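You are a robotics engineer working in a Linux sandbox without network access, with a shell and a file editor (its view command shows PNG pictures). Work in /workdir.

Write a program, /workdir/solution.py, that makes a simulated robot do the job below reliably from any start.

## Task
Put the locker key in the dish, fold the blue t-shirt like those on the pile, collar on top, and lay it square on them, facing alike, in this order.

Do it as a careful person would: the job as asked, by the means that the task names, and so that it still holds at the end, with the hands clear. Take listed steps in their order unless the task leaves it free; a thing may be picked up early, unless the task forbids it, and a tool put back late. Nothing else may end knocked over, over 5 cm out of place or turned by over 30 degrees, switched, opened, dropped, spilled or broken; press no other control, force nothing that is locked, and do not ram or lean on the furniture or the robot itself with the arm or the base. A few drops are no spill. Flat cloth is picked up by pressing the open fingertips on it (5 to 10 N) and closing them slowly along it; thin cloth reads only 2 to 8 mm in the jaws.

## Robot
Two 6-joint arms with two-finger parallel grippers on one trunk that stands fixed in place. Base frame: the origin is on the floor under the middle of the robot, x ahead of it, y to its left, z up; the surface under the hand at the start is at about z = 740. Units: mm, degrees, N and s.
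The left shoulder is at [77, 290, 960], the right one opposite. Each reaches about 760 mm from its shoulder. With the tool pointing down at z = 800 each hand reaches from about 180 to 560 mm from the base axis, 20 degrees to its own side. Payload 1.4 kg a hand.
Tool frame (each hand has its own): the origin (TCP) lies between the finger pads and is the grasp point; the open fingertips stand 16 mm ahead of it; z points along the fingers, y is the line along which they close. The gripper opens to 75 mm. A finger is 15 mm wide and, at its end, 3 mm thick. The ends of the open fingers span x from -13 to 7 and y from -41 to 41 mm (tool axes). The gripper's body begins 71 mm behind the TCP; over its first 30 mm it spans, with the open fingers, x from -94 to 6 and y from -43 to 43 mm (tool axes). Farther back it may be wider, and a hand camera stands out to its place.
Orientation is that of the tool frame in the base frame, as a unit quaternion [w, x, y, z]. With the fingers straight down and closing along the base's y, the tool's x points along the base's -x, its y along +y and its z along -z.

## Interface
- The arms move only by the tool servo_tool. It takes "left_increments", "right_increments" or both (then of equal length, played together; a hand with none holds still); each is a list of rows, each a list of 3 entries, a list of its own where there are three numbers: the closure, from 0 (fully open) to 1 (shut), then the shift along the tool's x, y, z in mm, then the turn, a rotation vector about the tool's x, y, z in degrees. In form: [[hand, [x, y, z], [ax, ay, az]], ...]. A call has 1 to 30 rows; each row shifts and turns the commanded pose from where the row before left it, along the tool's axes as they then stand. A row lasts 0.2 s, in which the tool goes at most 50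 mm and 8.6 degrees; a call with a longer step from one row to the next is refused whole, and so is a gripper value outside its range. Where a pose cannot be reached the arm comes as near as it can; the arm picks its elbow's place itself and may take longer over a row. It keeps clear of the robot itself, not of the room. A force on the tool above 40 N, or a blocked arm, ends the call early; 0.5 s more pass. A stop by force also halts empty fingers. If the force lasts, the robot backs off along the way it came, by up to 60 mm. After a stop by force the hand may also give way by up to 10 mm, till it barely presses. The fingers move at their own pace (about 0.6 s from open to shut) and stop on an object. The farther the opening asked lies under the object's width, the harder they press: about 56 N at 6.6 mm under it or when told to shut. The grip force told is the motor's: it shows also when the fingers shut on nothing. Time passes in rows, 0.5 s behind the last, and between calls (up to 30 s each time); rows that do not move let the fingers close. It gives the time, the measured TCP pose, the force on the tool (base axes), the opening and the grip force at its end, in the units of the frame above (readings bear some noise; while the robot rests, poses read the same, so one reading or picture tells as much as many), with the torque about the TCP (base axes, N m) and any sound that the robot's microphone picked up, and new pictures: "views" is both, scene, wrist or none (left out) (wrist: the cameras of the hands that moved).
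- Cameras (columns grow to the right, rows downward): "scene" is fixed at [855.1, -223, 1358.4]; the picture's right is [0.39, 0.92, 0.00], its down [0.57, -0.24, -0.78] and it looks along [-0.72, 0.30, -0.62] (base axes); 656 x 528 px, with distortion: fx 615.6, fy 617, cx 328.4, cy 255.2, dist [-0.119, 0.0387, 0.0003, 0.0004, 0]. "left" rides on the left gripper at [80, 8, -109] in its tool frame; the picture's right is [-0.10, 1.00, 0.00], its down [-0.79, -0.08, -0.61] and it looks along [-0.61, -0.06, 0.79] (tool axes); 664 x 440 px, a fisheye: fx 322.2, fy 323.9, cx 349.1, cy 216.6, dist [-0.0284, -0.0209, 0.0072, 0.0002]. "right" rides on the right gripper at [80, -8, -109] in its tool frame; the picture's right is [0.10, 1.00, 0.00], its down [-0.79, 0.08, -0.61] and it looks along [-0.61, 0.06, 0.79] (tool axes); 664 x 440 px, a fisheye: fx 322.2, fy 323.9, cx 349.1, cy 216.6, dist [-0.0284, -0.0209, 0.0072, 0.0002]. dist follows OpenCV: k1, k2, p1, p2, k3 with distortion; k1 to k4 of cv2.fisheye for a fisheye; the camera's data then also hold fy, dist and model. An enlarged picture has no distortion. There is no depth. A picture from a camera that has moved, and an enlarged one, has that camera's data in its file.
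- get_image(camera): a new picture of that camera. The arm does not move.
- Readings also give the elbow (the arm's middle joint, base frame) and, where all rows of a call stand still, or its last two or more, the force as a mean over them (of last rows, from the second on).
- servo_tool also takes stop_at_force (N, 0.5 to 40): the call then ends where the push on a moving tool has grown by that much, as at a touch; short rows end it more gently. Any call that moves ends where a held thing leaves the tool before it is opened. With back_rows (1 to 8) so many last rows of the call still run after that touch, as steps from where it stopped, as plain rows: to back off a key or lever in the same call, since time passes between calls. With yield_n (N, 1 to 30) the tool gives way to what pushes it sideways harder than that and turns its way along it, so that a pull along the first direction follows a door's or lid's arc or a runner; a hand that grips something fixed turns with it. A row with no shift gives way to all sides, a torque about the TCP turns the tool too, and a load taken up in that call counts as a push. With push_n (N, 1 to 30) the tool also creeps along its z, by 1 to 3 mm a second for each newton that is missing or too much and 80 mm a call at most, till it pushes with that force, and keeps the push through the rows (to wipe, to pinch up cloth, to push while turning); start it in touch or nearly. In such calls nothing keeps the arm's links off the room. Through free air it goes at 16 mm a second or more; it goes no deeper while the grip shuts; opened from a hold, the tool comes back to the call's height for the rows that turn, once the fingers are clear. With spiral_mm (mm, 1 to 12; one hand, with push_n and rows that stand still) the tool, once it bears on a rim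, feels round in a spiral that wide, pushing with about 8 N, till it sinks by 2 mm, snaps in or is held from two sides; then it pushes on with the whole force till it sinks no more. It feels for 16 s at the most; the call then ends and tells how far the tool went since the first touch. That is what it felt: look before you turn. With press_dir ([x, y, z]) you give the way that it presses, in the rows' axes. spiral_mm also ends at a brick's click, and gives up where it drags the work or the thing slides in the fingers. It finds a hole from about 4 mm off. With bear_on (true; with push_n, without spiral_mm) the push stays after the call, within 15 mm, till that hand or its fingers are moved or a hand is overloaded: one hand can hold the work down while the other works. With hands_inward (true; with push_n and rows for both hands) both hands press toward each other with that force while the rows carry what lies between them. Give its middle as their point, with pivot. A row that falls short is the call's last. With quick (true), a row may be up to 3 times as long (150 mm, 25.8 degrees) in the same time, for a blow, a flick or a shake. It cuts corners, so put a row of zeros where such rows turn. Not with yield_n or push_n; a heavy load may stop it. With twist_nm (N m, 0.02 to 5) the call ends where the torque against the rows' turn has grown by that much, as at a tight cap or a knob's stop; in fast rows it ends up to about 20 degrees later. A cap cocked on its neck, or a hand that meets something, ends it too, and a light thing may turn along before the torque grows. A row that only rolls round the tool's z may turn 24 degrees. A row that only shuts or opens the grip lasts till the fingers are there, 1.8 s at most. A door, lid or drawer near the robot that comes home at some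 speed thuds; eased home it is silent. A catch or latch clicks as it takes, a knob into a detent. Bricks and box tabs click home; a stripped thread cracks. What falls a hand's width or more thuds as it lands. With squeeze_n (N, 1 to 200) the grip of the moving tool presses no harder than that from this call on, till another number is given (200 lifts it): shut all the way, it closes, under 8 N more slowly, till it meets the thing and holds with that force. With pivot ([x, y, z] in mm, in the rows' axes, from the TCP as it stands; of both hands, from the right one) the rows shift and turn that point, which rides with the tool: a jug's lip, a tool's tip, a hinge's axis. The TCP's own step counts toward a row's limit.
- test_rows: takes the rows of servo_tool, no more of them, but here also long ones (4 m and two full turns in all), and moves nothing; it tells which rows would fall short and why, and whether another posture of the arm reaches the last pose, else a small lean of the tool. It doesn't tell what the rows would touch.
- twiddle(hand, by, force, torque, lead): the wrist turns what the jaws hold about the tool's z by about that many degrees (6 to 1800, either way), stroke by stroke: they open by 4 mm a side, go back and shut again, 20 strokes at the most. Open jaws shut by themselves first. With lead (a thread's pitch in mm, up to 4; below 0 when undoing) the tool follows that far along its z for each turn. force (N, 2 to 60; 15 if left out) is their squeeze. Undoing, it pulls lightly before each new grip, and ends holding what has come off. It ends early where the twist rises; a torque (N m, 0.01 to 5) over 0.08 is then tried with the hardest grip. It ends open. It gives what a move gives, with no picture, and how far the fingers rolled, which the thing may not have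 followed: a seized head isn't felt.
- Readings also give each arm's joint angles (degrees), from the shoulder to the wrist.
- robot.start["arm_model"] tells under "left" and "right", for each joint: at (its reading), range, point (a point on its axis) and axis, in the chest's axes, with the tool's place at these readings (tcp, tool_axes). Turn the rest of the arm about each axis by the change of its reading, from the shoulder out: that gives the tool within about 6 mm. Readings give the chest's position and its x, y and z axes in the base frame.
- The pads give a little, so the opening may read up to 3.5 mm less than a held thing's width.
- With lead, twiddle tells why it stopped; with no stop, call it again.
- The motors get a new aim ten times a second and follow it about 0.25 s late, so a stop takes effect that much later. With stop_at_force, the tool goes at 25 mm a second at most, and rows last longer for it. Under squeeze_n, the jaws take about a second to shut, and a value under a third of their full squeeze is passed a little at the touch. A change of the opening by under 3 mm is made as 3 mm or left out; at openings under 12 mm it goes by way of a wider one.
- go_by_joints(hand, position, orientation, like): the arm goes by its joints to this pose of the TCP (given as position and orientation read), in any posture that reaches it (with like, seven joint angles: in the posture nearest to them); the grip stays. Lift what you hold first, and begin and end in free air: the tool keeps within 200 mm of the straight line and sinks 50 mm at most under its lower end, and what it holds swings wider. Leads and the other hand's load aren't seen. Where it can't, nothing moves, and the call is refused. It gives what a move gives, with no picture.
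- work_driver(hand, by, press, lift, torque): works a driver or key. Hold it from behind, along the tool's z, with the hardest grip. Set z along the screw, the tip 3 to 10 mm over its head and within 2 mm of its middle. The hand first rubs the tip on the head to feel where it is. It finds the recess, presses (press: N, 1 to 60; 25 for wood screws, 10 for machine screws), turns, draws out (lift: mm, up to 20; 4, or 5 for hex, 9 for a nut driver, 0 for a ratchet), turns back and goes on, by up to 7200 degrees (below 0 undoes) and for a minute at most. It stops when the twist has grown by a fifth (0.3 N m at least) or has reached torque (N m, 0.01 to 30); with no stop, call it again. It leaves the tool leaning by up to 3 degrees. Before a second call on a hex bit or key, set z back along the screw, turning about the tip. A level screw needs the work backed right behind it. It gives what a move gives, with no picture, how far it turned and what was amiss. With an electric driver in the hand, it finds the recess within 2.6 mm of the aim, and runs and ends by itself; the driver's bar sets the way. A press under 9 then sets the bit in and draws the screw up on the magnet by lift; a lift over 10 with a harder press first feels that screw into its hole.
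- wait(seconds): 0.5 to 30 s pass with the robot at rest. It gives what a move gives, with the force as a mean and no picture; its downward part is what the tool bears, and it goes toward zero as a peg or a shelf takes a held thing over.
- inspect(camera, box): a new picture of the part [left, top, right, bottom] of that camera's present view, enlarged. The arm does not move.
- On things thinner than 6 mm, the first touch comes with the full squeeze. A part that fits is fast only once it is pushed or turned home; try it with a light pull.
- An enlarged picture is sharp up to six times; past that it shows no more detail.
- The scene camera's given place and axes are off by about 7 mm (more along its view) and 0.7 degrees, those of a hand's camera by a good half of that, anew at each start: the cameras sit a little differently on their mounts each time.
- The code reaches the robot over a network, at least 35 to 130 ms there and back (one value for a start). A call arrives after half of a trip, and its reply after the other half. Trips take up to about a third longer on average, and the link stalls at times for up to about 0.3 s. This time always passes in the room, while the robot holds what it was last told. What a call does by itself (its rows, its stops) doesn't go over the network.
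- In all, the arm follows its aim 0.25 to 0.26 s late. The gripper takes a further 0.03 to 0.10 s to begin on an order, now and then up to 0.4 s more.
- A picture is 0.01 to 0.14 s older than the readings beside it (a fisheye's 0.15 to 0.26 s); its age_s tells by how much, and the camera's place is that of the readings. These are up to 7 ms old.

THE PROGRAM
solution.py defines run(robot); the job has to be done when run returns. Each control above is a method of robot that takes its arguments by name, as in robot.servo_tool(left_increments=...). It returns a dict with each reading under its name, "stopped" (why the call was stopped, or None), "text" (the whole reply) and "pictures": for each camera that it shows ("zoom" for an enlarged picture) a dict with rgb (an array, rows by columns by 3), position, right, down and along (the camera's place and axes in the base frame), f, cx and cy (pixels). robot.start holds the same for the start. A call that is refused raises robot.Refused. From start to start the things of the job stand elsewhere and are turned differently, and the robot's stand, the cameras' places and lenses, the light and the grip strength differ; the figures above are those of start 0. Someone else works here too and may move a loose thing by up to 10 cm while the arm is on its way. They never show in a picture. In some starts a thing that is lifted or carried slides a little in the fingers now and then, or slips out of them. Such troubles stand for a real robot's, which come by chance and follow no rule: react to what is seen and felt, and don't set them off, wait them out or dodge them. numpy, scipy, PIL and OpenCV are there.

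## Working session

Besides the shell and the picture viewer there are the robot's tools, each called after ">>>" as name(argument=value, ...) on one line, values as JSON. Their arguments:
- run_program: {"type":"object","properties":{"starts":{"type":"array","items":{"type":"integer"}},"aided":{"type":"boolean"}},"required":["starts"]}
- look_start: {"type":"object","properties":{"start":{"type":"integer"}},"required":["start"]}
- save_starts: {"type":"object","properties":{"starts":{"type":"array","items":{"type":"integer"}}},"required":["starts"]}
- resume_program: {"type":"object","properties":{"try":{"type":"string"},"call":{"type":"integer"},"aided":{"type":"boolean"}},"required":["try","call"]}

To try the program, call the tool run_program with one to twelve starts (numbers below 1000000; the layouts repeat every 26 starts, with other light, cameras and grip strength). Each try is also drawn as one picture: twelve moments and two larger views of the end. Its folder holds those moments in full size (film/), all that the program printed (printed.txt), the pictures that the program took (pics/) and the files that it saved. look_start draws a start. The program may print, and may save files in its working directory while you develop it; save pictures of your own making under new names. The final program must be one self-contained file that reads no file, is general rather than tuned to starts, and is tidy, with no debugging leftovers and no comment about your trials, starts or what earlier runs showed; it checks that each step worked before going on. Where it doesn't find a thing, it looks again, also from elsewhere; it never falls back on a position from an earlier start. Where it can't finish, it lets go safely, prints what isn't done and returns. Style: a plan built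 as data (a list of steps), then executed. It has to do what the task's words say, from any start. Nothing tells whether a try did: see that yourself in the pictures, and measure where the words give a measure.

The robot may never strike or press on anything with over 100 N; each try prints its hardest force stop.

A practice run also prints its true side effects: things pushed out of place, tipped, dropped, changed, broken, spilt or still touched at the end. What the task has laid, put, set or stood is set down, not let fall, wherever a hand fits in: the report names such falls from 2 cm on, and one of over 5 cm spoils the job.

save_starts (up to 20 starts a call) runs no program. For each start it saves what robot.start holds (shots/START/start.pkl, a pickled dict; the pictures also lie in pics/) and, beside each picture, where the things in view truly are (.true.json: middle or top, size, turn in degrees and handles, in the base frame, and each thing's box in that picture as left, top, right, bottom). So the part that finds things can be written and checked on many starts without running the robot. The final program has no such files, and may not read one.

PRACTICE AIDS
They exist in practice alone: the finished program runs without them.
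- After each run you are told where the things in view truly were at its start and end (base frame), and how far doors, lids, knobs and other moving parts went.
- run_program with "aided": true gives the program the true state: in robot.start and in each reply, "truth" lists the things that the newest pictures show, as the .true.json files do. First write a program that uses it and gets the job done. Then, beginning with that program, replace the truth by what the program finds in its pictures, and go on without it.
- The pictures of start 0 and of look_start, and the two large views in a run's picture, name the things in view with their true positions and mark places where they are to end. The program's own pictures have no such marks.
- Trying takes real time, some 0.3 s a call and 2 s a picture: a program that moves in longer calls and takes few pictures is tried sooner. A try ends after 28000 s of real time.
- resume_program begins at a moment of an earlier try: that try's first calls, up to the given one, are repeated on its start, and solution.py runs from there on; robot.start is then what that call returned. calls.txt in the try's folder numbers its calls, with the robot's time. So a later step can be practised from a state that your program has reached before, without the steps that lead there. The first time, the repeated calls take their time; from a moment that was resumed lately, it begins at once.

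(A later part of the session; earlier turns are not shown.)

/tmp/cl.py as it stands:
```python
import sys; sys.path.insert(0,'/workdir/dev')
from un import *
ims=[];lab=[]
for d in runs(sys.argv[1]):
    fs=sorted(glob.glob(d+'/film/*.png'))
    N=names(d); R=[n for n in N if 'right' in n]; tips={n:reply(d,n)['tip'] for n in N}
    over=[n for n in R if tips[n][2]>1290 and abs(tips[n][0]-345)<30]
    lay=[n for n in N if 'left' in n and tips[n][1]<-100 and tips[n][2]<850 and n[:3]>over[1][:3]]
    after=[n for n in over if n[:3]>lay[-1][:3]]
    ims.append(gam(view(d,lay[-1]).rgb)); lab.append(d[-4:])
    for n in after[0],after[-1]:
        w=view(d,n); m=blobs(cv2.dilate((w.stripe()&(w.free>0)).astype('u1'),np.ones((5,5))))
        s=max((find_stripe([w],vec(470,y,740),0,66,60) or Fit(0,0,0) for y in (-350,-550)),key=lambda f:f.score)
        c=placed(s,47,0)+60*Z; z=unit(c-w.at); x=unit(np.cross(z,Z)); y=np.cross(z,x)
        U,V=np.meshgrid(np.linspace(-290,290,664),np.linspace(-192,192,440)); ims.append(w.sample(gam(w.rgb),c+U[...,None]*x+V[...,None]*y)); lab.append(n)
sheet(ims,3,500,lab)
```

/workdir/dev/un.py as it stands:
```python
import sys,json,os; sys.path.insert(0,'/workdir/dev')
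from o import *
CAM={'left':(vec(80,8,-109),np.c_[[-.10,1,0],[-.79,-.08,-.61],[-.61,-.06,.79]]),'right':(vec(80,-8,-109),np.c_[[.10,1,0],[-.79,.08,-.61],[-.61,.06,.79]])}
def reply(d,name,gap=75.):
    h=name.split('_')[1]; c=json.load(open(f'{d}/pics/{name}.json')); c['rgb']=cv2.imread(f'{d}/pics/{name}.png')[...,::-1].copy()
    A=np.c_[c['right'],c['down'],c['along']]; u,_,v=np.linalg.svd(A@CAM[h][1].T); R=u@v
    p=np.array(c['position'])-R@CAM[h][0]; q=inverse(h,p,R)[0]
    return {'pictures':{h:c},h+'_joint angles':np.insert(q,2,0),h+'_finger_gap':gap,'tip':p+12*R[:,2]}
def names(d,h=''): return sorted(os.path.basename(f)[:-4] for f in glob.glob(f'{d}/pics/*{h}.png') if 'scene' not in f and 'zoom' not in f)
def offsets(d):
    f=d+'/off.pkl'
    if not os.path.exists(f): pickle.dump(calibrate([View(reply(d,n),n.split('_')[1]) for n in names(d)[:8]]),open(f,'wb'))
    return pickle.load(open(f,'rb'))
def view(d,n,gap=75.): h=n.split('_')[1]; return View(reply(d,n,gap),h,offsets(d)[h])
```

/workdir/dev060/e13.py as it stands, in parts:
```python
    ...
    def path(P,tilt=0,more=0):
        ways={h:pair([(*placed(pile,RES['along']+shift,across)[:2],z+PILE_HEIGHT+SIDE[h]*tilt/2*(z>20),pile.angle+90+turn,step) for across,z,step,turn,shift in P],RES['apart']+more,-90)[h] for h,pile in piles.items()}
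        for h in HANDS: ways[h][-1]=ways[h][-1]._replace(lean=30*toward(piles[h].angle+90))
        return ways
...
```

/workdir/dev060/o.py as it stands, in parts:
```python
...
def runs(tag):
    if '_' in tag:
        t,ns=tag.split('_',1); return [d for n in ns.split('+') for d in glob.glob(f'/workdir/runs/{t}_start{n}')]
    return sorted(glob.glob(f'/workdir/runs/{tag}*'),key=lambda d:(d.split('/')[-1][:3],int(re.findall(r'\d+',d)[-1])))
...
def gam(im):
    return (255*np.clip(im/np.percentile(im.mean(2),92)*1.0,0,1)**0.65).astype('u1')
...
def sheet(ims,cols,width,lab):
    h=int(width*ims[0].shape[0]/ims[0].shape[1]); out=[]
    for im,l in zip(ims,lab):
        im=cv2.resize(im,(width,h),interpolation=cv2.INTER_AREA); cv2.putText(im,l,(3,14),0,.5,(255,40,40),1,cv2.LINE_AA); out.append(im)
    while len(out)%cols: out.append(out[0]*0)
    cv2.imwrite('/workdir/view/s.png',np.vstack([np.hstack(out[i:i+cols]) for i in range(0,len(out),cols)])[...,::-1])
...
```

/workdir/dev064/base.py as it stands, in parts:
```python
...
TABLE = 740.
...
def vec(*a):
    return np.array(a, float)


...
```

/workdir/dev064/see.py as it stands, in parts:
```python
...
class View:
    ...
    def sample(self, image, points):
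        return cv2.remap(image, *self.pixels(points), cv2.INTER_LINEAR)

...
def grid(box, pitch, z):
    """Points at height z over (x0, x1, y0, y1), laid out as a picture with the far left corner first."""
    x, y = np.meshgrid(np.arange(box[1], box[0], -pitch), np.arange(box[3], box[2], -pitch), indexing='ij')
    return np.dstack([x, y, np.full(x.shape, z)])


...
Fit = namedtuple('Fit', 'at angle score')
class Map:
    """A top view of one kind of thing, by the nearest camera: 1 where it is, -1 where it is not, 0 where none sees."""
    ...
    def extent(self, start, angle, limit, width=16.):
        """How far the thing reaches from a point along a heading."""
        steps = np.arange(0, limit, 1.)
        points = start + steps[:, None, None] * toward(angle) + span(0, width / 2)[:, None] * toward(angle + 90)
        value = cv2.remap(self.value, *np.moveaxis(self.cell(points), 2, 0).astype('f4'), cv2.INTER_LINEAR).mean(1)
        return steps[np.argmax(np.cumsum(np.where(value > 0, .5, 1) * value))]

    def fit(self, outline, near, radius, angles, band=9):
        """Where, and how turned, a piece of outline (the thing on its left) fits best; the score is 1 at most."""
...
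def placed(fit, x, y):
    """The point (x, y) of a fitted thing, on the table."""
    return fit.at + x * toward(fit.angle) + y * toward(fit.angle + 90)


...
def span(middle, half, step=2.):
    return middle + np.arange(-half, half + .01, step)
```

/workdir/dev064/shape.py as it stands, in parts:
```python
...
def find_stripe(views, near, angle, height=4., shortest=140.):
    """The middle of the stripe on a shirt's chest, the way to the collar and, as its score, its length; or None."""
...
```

View /workdir/runs/065_start1391/film.png

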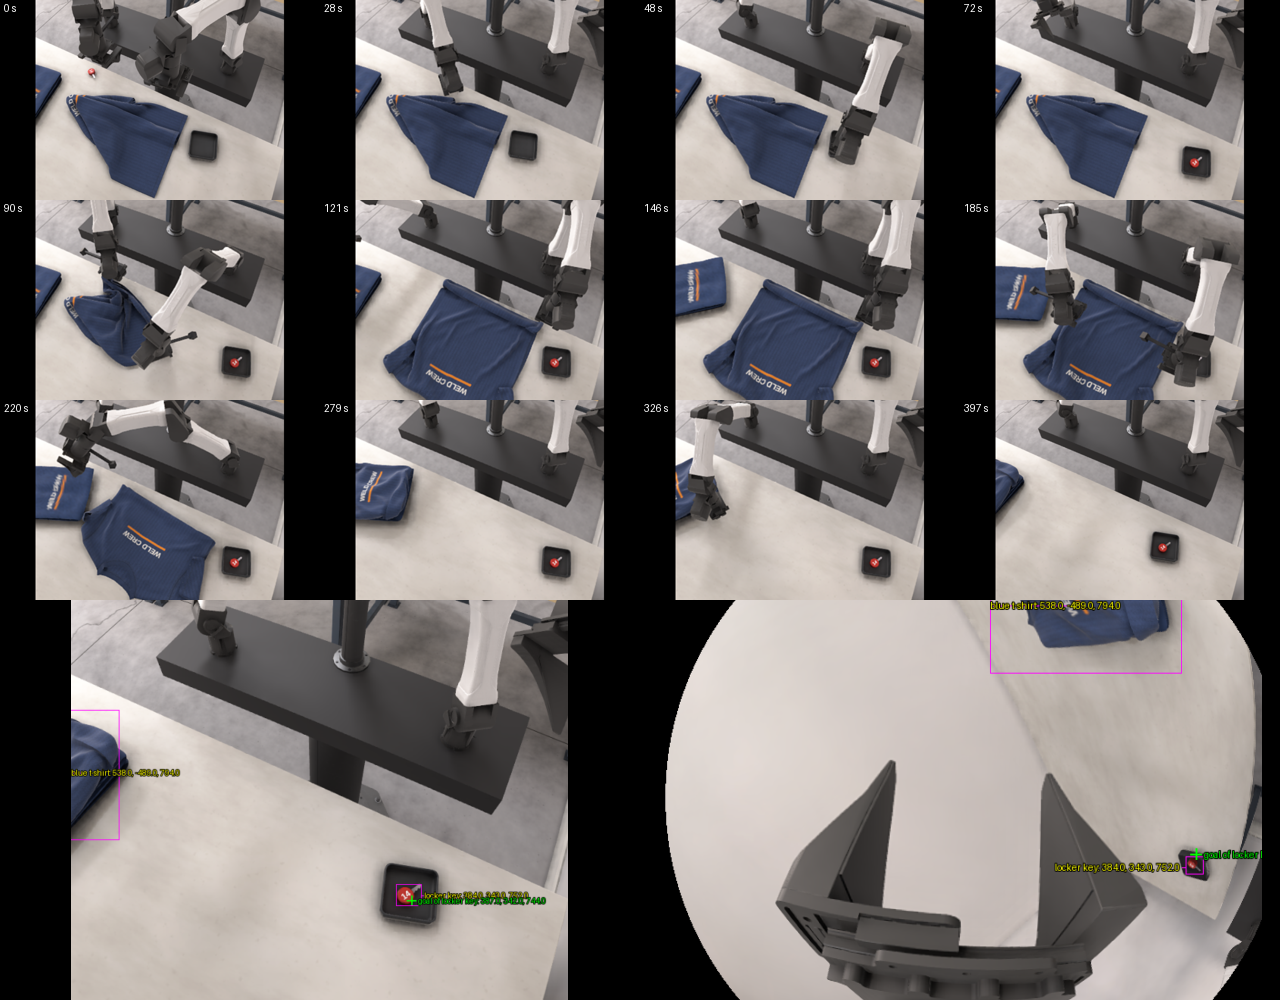

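```bash
cd /workdir; cat > /tmp/stg.py <<'E'
import sys; sys.path.insert(0,'/workdir/dev')
from un import *
ims=[];lab=[]
for d in runs(sys.argv[1]):
    N=names(d); tips={n:reply(d,n)['tip'] for n in N}
    cor=[n for n in N if 'left' in n and abs(tips[n][1]-429)<25 and tips[n][2]>1200 and n.replace('left','right') in N]
    over=[n for n in N if 'right' in n and tips[n][2]>1290 and abs(tips[n][0]-345)<30]
    cs=[n for n in cor if n[:3]>over[1][:3]][:2]
    for n in cs:
        P=grid((150,820,-300,580),1.5,TABLE+4)
        a=view(d,n); b=view(d,n.replace('left','right'))
        ia=a.sample(gam(a.rgb),P); ib=b.sample(gam(b.rgb),P)
        fa=a.sample(a.free,P)>0
        im=np.where(fa[...,None],ia,ib); ims.append(im); lab.append(d[-4:]+' '+n[:3])
sheet(ims,int(sys.argv[2]),int(sys.argv[3]),lab)
E
python3 /tmp/stg.py 065 6 300
```

```text
(no output)
```

View /workdir/view/s.png

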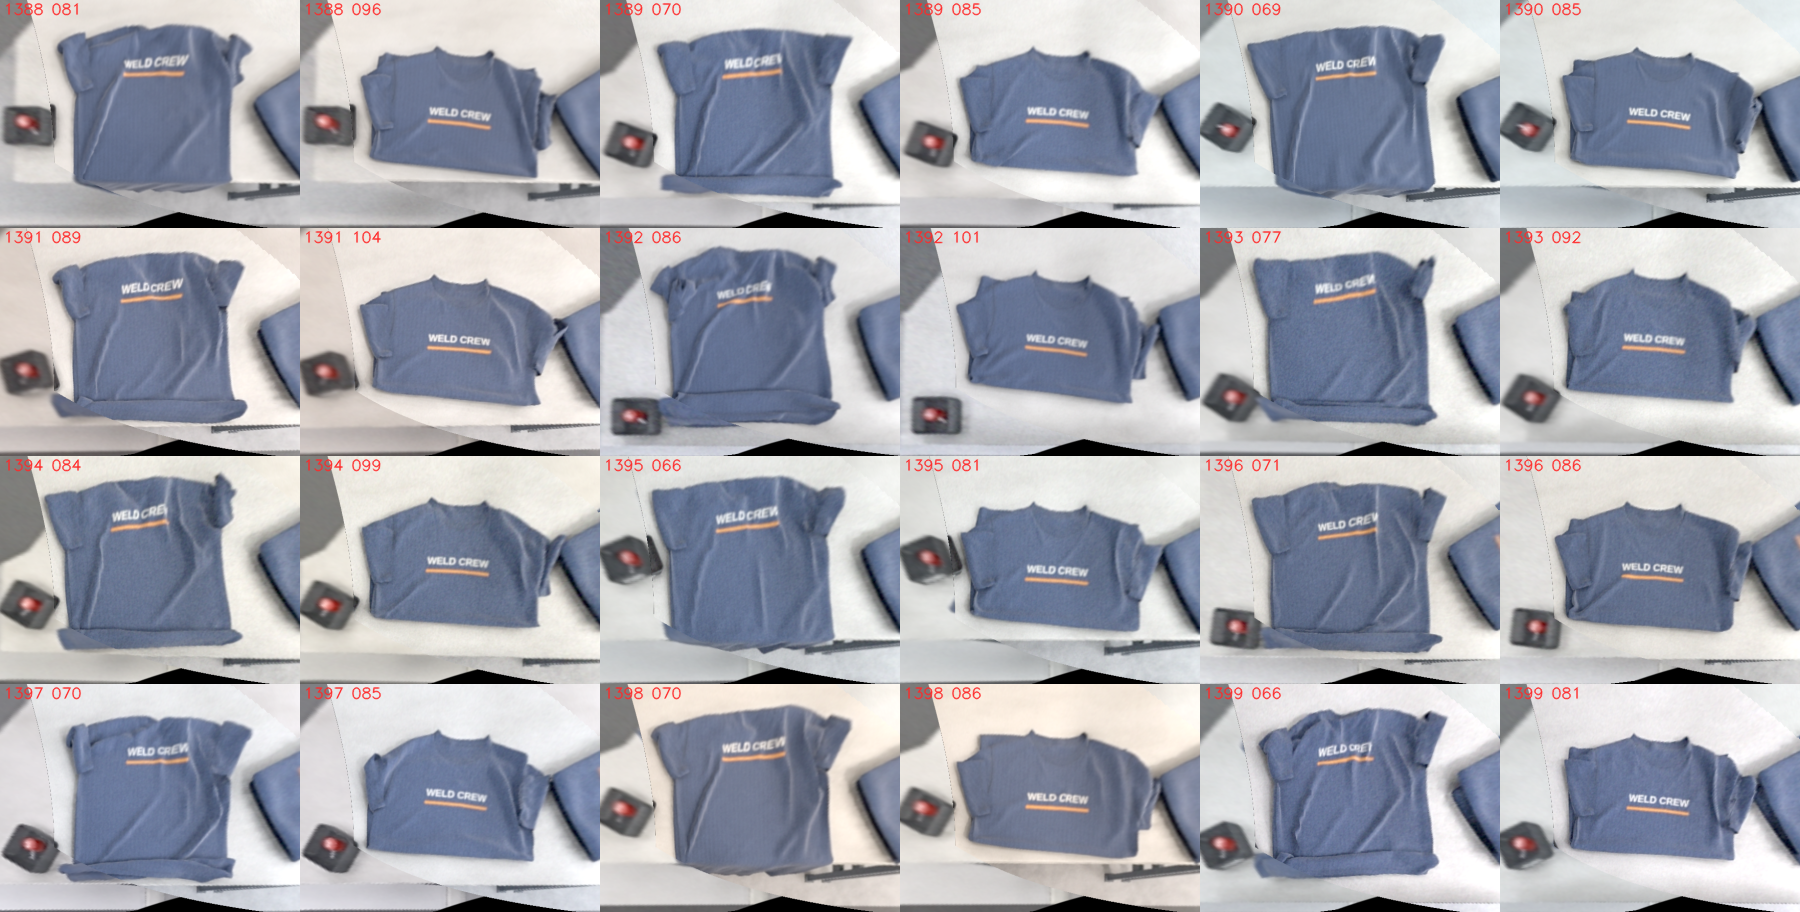

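```bash
cd /workdir; cat /tmp/ah2.py; sed -n '/== fold_onto_pile/,/== smooth/p' runs/063_start1369/dbg.txt | cut -c1-170; python3 /tmp/ah2.py 063; python3 /tmp/ah2.py 062;  python3 /tmp/ah2.py 061
```

```text
import sys; sys.path.insert(0,'/workdir/dev')
from tr import *
rows=[]
for tag in sys.argv[1:]:
  for d in runs(tag):
    try: log=load(d)
    except Exception: continue
    R={}; pile=None; off=log[-1]['offsets']
    for l in open(d+'/dbg.txt'):
        if l[0]=='#': n=int(l[1:].split()[0])
        if l.startswith('mark'): pile=upper(log,n)
        if l.startswith('close'):
            v=nums(l); t=shirt(log,n)
            if not t: continue
            seen=Fit(vec(*v[5:8]),v[8],1)
            s=Fit(placed(Fit(level(t['neck']),v[8],1),-208,0),v[8],1)
            (a,b)=[loc(s,p) for p in t['own_corners'][:2]]
            R['hem']=(a[0],b[0],b[1]); R['box']=[loc(s,p)[0] for p in t['corners'][:2]]
        if l.startswith('reach'):
            v=nums(l); R['back']=v[0]; R['ahead']=min(v[1]-22,np.clip(440-2*v[0]-28,130 if tag>='057' else 0,165))
        if l.startswith('ahead'): R['ahead']=nums(l)[0]
        if l.startswith('gaps') and 'back' in R: R.setdefault('g',[]).append(nums(l))
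        if l.startswith('inward'): R['in']=round(nums(l)[0])
        if l.startswith('laid0') and pile:
            t=shirt(log,n)
            R['gend']=[r['right_finger_gap'] for r in log[n-8:n] if r['right_finger_gap']<15][-1:]
            if t: c=[loc(pile,p)[:2] for p in t['corners']]; c=sorted(c,key=lambda p:(p[0]>0,-p[1])); R['c']=c; R['n']=loc(pile,t['neck'])[:2]; R['hl']=[loc(pile,p)[0]+42 for p in t['own_corners'][:2]]
    if 'c' in R and 'hem' in R: rows.append((d[-13:-10]+d[-5:],R))
for n,r in sorted(rows,key=lambda r:r[1]['hl'][0]-r[1]['hem'][0]):
    print(n,'dL %4d dR %4d'%(r['hl'][0]-r['hem'][0],r['hl'][1]-r['hem'][1]),'hem',j(list(r['hem'])),'box',j(r['box']),'back',int(r['back']),'ahead',int(r['ahead']),'margin',int(r['hem'][1]-r['ahead']),'in',r.get('in'),'g',j(r['g']),r['gend'],'shear',r['c'][0][0]-r['c'][1][0],'neck',j(r['n']))
== fold_onto_pile
#71 t=209.2 (5s) r | l [366 356 902] e[ 2  1 -1] F[2 0 0] g34.2 | r [ 336  -93 1326] e[ 0  2 -1] F[0 0 1] g75.0  
pile (array([ 485.1, -350.4,  740. ]), np.float64(-59.155277111121535)) Fit(at=array([ 460.8, -310.3,  740. ]), angle=np.float64(-59.2847069667431), score=np.float64(169.
mark Fit(at=array([ 460.8, -310.3,  740. ]), angle=np.float64(-59.2847069667431), score=1)
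#72 t=212.8 (5s) r | l [366 356 902] e[ 2  1 -1] F[2 1 0] g34.2 | r [ 432 -350  967] e[ 2 -1  4] F[-1  1 -1] g75.0  
sight Fit(at=array([ 462.8, -309.6,  740. ]), angle=np.float64(-59.62525194963183), score=np.float64(173.2795403029383))
#73 t=216.6 (4s)  | l [366 356 902] e[ 1  1 -1] F[2 1 1] g34.2 | r [ 299 -437 1248] e[ 4 -4 -2] F[ 2  1 -1] g75.0  
#74 t=222.0 (5s) l | l [ 369 -248  940] e[2 1 5] F[-3  8 -2] g73.2 | r [ 299 -437 1248] e[ 3 -4 -2] F[ 1  0 -2] g75.0  
sight Fit(at=array([ 460.7, -306.6,  740. ]), angle=np.float64(-60.00185481852722), score=np.float64(173.90377129796087))
#75 t=226.8 (5s) rl | l [ 312  424 1265] e[2 0 1] F[-1  2  1] g73.2 | r [ 298 -436 1251] e[ 3 -3  1] F[ 0  0 -2] g75.0  
half Fit(at=array([454.4, 131.1, 740. ]), angle=np.float64(-5.745110991032746), score=np.float64(170.8959040721702)) -5.0 0.8318166732788086 133.0
#76 t=231.2 (4s) rl | l [380 144 995] e[0 1 2] F[-2  2 -1] g73.2 | r [550 -30 940] e[3 0 6] F[3 0 2] g75.0  
close Fit(at=array([457. , 120.9, 740. ]), angle=np.float64(-4.949642108913601), score=np.float64(178.82369261064053)) Fit(at=array([664., 108., 740.]), angle=-5.37255549
reach 136.0 193.0 -4.170689209237196
inward 6.176780588487657
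test left hand would fall short: row 4 (row 4: the arm would meet the other arm; short by 20.0 mm and 1.0 degrees; another posture of the arm reaches the l
choice [(-4, 25), (-4, 30)]
#77 t=233.7 (2s)  | l [329 -16 828] e[ 1 -2  5] F[1 0 1] g37.5 | r [581 -20 824] e[ 0 -1  2] F[4 2 0] g56.1  
#78 t=236.8 (37s)  | l [331 -17 763] e[ 18 -18  26] F[-2  1  9] g1.5 | r [587 -18 761] e[30 12 48] F[-7 -3 10] g8.1  
gaps [1.5, 8.1]
#79 t=238.2 (19s)  | l [326 -10 772] e[ -2   4 -16] F[ 0 -1 -2] g43.5 | r [587 -18 761] e[30 12 48] F[-5 -4 10] g8.1  ['left hand out of reach, approached as far as the a
#80 t=241.4 (52s)  | l [336 -21 762] e[ 25 -24  27] F[ 0  1 13] g4.5 | r [587 -18 761] e[30 12 48] F[-5 -2  9] g8.1  
gaps [4.5, 8.1]
ahead 127.0
#81 t=245.5 (61s)  | l [ 287   11 1298] e[  8  -5 -17] F[ 0 -2 -3] g3.6 | r [ 500 -164 1282] e[ -4  10 -13] F[-3  2 -6] g5.1  
#82 t=248.6 (38s)  | l [ 291 -236 1327] e[  4  -2 -19] F[ 2 -2  0] g2.4 | r [ 417 -488 1311] e[ 3 11 -8] F[2 0 4] g5.1  
#83 t=255.3 (94s)  | l [ 342 -250  911] e[ 5 -5  8] F[-2  5 -1] g2.4 | r [ 485 -466  899] e[ 1  6 -5] F[3 0 0] g5.1  
#84 t=256.8 (29s)  | l [ 279 -292  819] e[  8 -10  11] F[-2 13  2] g2.4 | r [ 428 -498  814] e[ 4 -1  9] F[-2  1  2] g5.1  
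#85 t=257.8 (15s) l | l [ 279 -292  819] e[  8 -10  12] F[1 7 1] g2.4 | r [ 428 -498  814] e[ 4 -1  9] F[0 0 2] g5.1  
lay 0 19.2
#86 t=262.4 (63s)  | l [ 311 -236 1279] e[  9  -7 -34] F[-1  3 -5] g2.4 | r [ 431 -488 1273] e[  3   4 -17] F[-2  4 -7] g4.8  
#87 t=263.6 (14s)  | l [ 285 -220 1323] e[  7  -3 -23] F[ 0  2 -5] g2.4 | r [ 402 -475 1311] e[-2  7 -8] F[-2  3 -6] g4.8  
#88 t=270.2 (70s)  | l [ 321 -256  884] e[ 2 -5  4] F[-3 10 -2] g2.4 | r [ 468 -469  873] e[ 0  6 -7] F[ 7 -2  0] g4.8  
#89 t=271.5 (13s)  | l [ 279 -291  819] e[ 7 -9 11] F[-1 11  2] g2.4 | r [ 430 -496  814] e[6 0 8] F[-1  3  2] g4.8  
#90 t=272.4 (10s) l | l [ 279 -291  819] e[ 7 -9 11] F[-1  6  2] g2.4 | r [ 430 -496  814] e[6 1 9] F[0 1 2] g4.8  
lay 1 21.599999999999998
#91 t=277.2 (23s)  | l [ 276 -278  940] e[ 0 -1 -5] F[ 2 -8  2] g32.4 | r [ 434 -493  930] e[ 5  1 -9] F[-1  0 -2] g32.7  
== smooth_collar
063t1370 dL  -38 dR   11 hem 151,118,-150 box -134,-141 back 136 ahead 127 margin -9 in 2 g 1.8,4.3 3.4,4.3 [4.0] shear 7 neck 160,-11
063t1366 dL  -15 dR   -2 hem 210,161,-252 box -119,-135 back 129 ahead 140 margin 21 in 9 g 2.0,6.1 5.4,6.1 [5.1] shear 18 neck 157,-12
063t1372 dL   -7 dR    0 hem 192,152,-248 box -122,-151 back 137 ahead 125 margin 27 in 10 g 2.0,5.3 4.9,5.3 [4.5] shear 15 neck 167,-11
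063t1375 dL   -7 dR    6 hem 190,124,-225 box -109,-152 back 142 ahead 114 margin 10 in 15 g 6.1,7.2 [6.7] shear 11 neck 164,0
063t1374 dL    0 dR  -50 hem 163,183,-209 box -134,-135 back 134 ahead 131 margin 52 in 5 g 2.3,8.5 2.5,8.3 4.3,8.3 [4.5] shear 7 neck 164,-12
063t1371 dL    3 dR  -14 hem 153,155,-203 box -132,-128 back 130 ahead 138 margin 17 in -1 g 2.1,4.6 3.9,4.6 [4.4] shear 13 neck 168,-6
063t1364 dL    5 dR   -4 hem 130,135,-210 box -146,-138 back 143 ahead 114 margin 21 in -2 g 2.0,7.4 3.9,7.4 [6.6] shear 14 neck 165,2
063t1369 dL   14 dR  -28 hem 174,171,-216 box -127,-136 back 136 ahead 127 margin 44 in 6 g 1.5,8.1 4.5,8.1 [4.8] shear 19 neck 154,-15
063t1367 dL   20 dR  -41 hem 129,160,-191 box -147,-134 back 142 ahead 115 margin 45 in -8 g 1.9,5.2 3.0,5.2 [4.8] shear 23 neck 154,0
063t1373 dL   20 dR   -4 hem 142,147,-219 box -152,-127 back 142 ahead 114 margin 33 in 16 g 2.8,7.3 3.5,7.3 [6.7] shear 22 neck 160,-33
063t1368 dL   26 dR  -34 hem 131,174,-149 box -147,-124 back 129 ahead 141 margin 33 in -9 g 2.2,8.9 2.2,8.6 3.4,8.6 [4.8] shear -1 neck 165,-12
063t1365 dL   27 dR   21 hem 153,124,-173 box -122,-135 back 136 ahead 117 margin 6 in 16 g 4.0,4.1 4.0,6.8 [6.3] shear 8 neck 159,-6
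```

```bash
cd /workdir; python3 /tmp/cl.py 065_1390+1391+1394+1395
```

```text
(no output)
```

View /workdir/view/s.png

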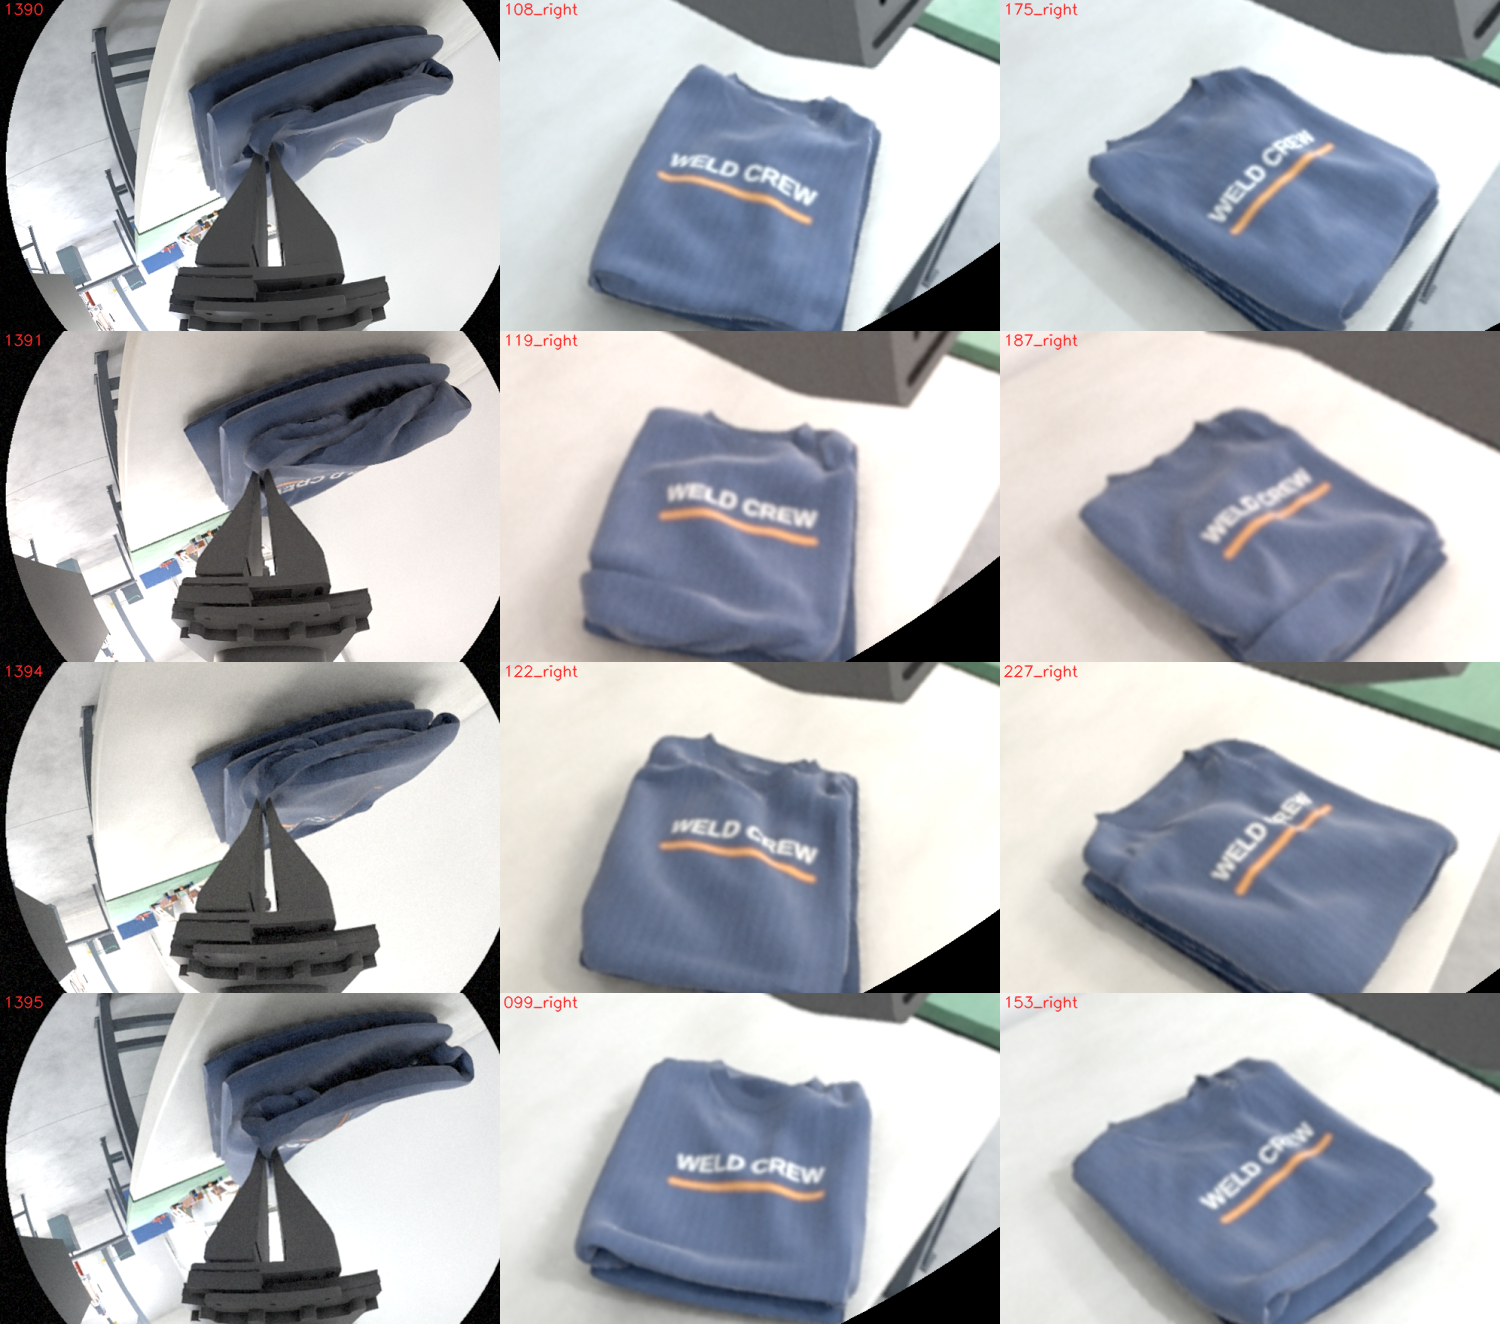

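```bash
cd /workdir; cat > /tmp/cor.py <<'E'
import sys; sys.path.insert(0,'/workdir/dev')
from un import *
import re
for tag in sys.argv[1:]:
  for d in runs(tag):
    N=names(d); tips={n:reply(d,n)['tip'] for n in N}
    over=[n for n in N if 'right' in n and tips[n][2]>1290 and abs(tips[n][0]-345)<30]
    lay=[n for n in N if 'left' in n and tips[n][1]<-100 and tips[n][2]<850 and n[:3]>over[1][:3]][-1]
    close=[n for n in N if n[:3]<lay[:3]][-1]; after=[n for n in over if n[:3]>lay[:3]]
    c=close[:3]; cor=[n for n in N if n[:3]<c][-1][:3]
    far=[view(d,cor+'_left'),view(d,cor+'_right')]
    half=Fit(vec(331,140,TABLE),-5.,1.)
    stripe=find_stripe(far,placed(half,125,0),-5,8.)
    top=Map(far,height=6.)
    crease=top.fit([(0,160),(0,-160)],placed(stripe,-125,0),40,span(-5,12,1))
    axis=Fit(stripe.at,(stripe.angle+crease.angle)/2,1.)
    bl,bm,br=(top.extent(placed(axis,0,y),axis.angle+180,180) for y in (134,0,-134))
    print(d[-4:],'pinch calls',int(lay[:3])-int(c),'relay',int(after[0][:3])-int(lay[:3])>5,'back L M R',bl,bm,br,'skew',round(stripe.angle-crease.angle,1))
E
python3 /tmp/cor.py 064 065
```

```text
1376 pinch calls 13 relay False back L M R 137.0 132.0 134.0 skew -1.7
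1377 pinch calls 11 relay False back L M R 131.0 131.0 132.0 skew -0.8
1378 pinch calls 13 relay False back L M R 138.0 140.0 145.0 skew 1.1
1379 pinch calls 13 relay False back L M R 135.0 134.0 132.0 skew -1.0
1380 pinch calls 14 relay True back L M R 138.0 138.0 125.0 skew 1.2
1381 pinch calls 12 relay True back L M R 142.0 142.0 138.0 skew -0.8
1382 pinch calls 15 relay False back L M R 136.0 136.0 140.0 skew 1.4
1383 pinch calls 10 relay True back L M R 131.0 128.0 131.0 skew -1.1
1384 pinch calls 12 relay False back L M R 134.0 134.0 138.0 skew 1.9
1385 pinch calls 14 relay True back L M R 133.0 136.0 136.0 skew 0.3
1386 pinch calls 12 relay False back L M R 140.0 140.0 139.0 skew -0.7
1387 pinch calls 12 relay False back L M R 129.0 132.0 130.0 skew 2.1
1388 pinch calls 11 relay False back L M R 132.0 131.0 133.0 skew -0.6
1389 pinch calls 13 relay False back L M R 139.0 139.0 129.0 skew -0.8
1390 pinch calls 13 relay True back L M R 134.0 131.0 127.0 skew -2.0
1391 pinch calls 11 relay False back L M R 143.0 143.0 142.0 skew 1.6
1392 pinch calls 13 relay False back L M R 125.0 123.0 126.0 skew -0.1
1393 pinch calls 16 relay False back L M R 137.0 138.0 136.0 skew -0.5
1394 pinch calls 13 relay True back L M R 149.0 150.0 149.0 skew 0.2
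1395 pinch calls 14 relay False back L M R 127.0 128.0 128.0 skew 2.1
1396 pinch calls 13 relay True back L M R 141.0 139.0 140.0 skew -0.0
1397 pinch calls 12 relay False back L M R 152.0 148.0 144.0 skew -2.4
1398 pinch calls 13 relay False back L M R 123.0 125.0 127.0 skew 1.5
1399 pinch calls 11 relay False back L M R 131.0 127.0 126.0 skew -2.7
```

```bash
cd /workdir; cat dev/e10.py dev/dbg.py dev/mk.sh; cat dev/shape.py; sed -n 60,90p runs/065_start1391/calls.txt | tr '\n' ';'
```

```text
def zoom(job):
    job.arms.move(right=CORNERS['right'])
    c=job.arms.robot.get_image(camera='scene')['pictures']['scene']
    P=np.array([placed(job.pile,x,y)+z*Z for x in (-190,190) for y in (-150,150) for z in (0,70)])
    d=(P-c['position'])@np.c_[c['right'],c['down'],c['along']]; uv=d[:,:2]/d[:,2:]; uv=uv*(1-.1*(uv*uv).sum(1,keepdims=True))*c['f']+[c['cx'],c['cy']]
    (u,v),(w,h)=(uv.min(0)+uv.max(0))/2,np.ptp(uv,axis=0); r=max(w/2,h/2*1.23)
    try: cv2.imwrite('zoom.png',job.arms.robot.inspect(camera='scene',box=[max(0,int(u-r)),max(0,int(v-r/1.23)),min(655,int(u+r)),min(527,int(v+r/1.23))])['pictures']['zoom']['rgb'][...,::-1])
    except Exception as e: dbg('zoomfail',e)
PLAN=PLAN[:-2]

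# DEVBLOCK
import pickle, os, time
np.set_printoptions(precision=1,suppress=True,linewidth=160)
T0=[time.time()]
def dbg(*a):
    with open('dbg.txt','a') as f: print(*a,file=f)
def note(s):
    r=s.now; r['cmd']=dict(s.command); r['offsets']=s.offsets; s.log.append(r)
    out=f"#{len(s.log)-1} t={r['t']} ({time.time()-T0[0]:.0f}s) {''.join(k[0] for k in r.get('pictures',{}))}"; T0[0]=time.time()
    for h in HANDS:
        p,R=s.pose(h)
        out+=f" | {h[0]} {p.round().astype(int)} e{(p-s.command[h][0]).round().astype(int)} F{np.round(r[h+'_contact_force']).astype(int)} g{r[h+'_finger_gap']}"
    dbg(out, r['stopped'] or '', [l for l in r['text'].split('\n') if not l.startswith(('t:','left_','right_','chest','left joints','right joints'))] or '')
def save(s): pickle.dump(s.log,open('log.pkl','wb'))
def variant(): return int(os.getcwd().split('start')[-1].split('_')[0])//26
def truth(s,name='blue t-shirt'):
    for r in s.log[::-1]:
        for t in r.get('truth',[]):
            if t['name']==name and 'centre' in t: return t
# ENDDEV
#!/bin/bash
cd /workdir; cat dev/base.py dev/see.py dev/cal.py dev/shape.py dev/push.py dev/dbg.py "$@" > solution.py; python3 -m py_compile solution.py; date


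# ---------------------------------------------------------------- outlines (x toward the collar, y to the left)
NEAR_HEM_CORNER = [(0, 80), (0, 0), (80, 0)]
FAR_HEM_CORNER = [(45, 0), (0, 0), (0, -140)]
HALF_NECKLINE = [(0, 0), (2, 45), (8, 60), (18, 69), (8, 78), (0, 100)]
NECKLINE = [(x, -y) for x, y in HALF_NECKLINE[:0:-1]] + HALF_NECKLINE
LENGTH, WIDTH = 352., 272.              # of a folded shirt
MIDDLE_TO_NECK = 167.
HALF_BODY = 245.                        # of the shirt laid flat
STRIPE_TO_MIDDLE, STRIPE_TO_NECK, STRIPE_TO_WAIST, STRIPE_TO_HEM = 47., 198., 135., 440.
REAR_INSET, FORE_INSET = 134., 130.     # from the shirt's middle line to where it is held for a side fold
DISH = rectangle(110, 110)


def table_edge(views):
    """The x of the table's near edge."""
    points = grid((140, 420, -300, 300), 2., TABLE)
    rises = []
    for w in views:
        shade = np.where(w.sample(w.free, points) > 0, w.sample(w.colours().min(2), points), np.nan)
        rises.append(np.clip(shade[:-4] - shade[4:], -.15, .15))
    return points[2 + np.argmax(np.nansum(np.hstack(rises), 1)), 0, 0]


def find_dish(views):
    return Map(views, View.dark, 14.).fit(DISH, vec(440, 350, 0), 290, span(0, 45, 6))


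def free_spot(views, front):
    """A bare place on the table that both hands reach."""
    cloth = Map(views)
    room = cv2.distanceTransform((cloth.value < 0).astype('u1'), cv2.DIST_L2, 3) * cloth.PITCH
    free = cloth.points[(room > 52) & (cloth.points[..., 0] > front + 42) & (cloth.points[..., 1] < 100)]
    if not len(free):
        raise Trouble('there is no bare place to pass the key')
    return level(free[np.argmin(np.linalg.norm(free - vec(60, 300, TABLE), axis=1))])


def find_key(views):
    """The middle of the key's knob, from one picture or more, or None."""
    seen = [(w, p) for w, p in ((w, knob_pixel(w)) for w in views) if p is not None]
    if not seen:
        return None
    guesses = [np.array([w.ground(p, TABLE + h)[0] for w, p in seen]) for h in np.arange(12, 80, 2.)]
    return min(guesses, key=lambda g: g.std(0).sum() + .08 * g[0, 2]).mean(0)


def blade_heading(view, knob):
    """The way that the key's blade points: the darkest grey spoke round the knob."""
    angles = np.arange(0, 360, 5.)
    ring = np.array([[knob - 6 * Z + r * toward(a) for r in range(26, 38, 2)] for a in angles])
    shade = np.where(view.sample(view.cloth().astype('u1') | ~view.free & 1, ring) > 0, 1,
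                     view.sample(view.colours().max(2), ring)).mean(1)
    return angles[np.argmax(np.minimum(np.roll(shade, 4), np.roll(shade, -4)) - shade)]


def find_stripe(views, near, angle, height=4., shortest=140.):
    """The middle of the stripe on a shirt's chest, the way to the collar and, as its score, its length; or None."""
    top = Map(views, View.stripe, height)
    mask = (top.value > 0) & (np.linalg.norm(top.points - level(near), axis=2) < 260)
    parts = blobs(cv2.dilate(mask.astype('u1'), np.ones((15, 15))))
    points = top.points[parts[0] & mask] if parts else []
    if len(points) < 60:
        return None
    along = np.linalg.svd(points - points.mean(0), full_matrices=False)[2][0]
    ends = np.percentile((points - points.mean(0)) @ along, [1, 99])
    if np.ptp(ends) < shortest:
        return None
    middle = level(points.mean(0) + ends.mean() * along)
    return Fit(middle, angle + wrap(heading(along) + 90 - angle, 180), np.ptp(ends))


def borders(views, pile, height):
    """How far the cloth at a pile reaches from its middle: to the back, the right, the front and the left."""
    top = Map(views, height=height, solid=True)
    mask = (top.value > 0) & (np.linalg.norm(top.points - pile.at, axis=2) < LENGTH)
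    parts = blobs(cv2.morphologyEx(mask.astype('u1'), cv2.MORPH_OPEN, np.ones((3, 3))))
    if not parts:
        raise Trouble('the pile is not in sight')
    points = ((top.points[parts[0]] - pile.at) @ rot(Z, pile.angle))[:, :2]
    return np.r_[-points.min(0), points.max(0)]


def corner_lead(view, pile):
    """How far the near left corner of a laid shirt is ahead of the pile's, from a look along their near edge."""
    x, z = np.meshgrid(np.arange(-90, -250, -1.), np.arange(4, 80.))
    wall = placed(pile, 0, WIDTH / 2 - 8) + x[..., None] * toward(pile.angle) + z[..., None] * Z
    edge = x[0, np.argmax(np.cumsum(view.sample(view.cloth().astype('f4'), wall) - .2, 1), 1)]
    return 1.2 * (edge[z[:, 0] > 49].min() - max(edge[z[:, 0] < 38].min(), -LENGTH / 2 - 14))
60 160.2 s servo_tool;61 164.8 s servo_tool;62 168.4 s servo_tool;63 169.5 s servo_tool;64 174.1 s servo_tool;65 179.5 s servo_tool;66 179.8 s test_rows;67 185.0 s servo_tool;68 188.2 s servo_tool;69 191.4 s servo_tool;70 196.1 s servo_tool;71 200.7 s servo_tool;72 206.9 s servo_tool;73 210.5 s servo_tool;74 214.7 s servo_tool;75 220.3 s servo_tool;76 225.1 s servo_tool;77 229.3 s servo_tool;78 229.6 s test_rows;79 229.7 s test_rows;80 231.6 s servo_tool;81 234.9 s servo_tool;82 239.0 s servo_tool;83 241.6 s servo_tool;84 248.2 s servo_tool;85 249.4 s servo_tool;86 250.3 s servo_tool;87 255.1 s servo_tool;88 259.2 s servo_tool;89 263.1 s servo_tool;90 267.4 s servo_tool;
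```

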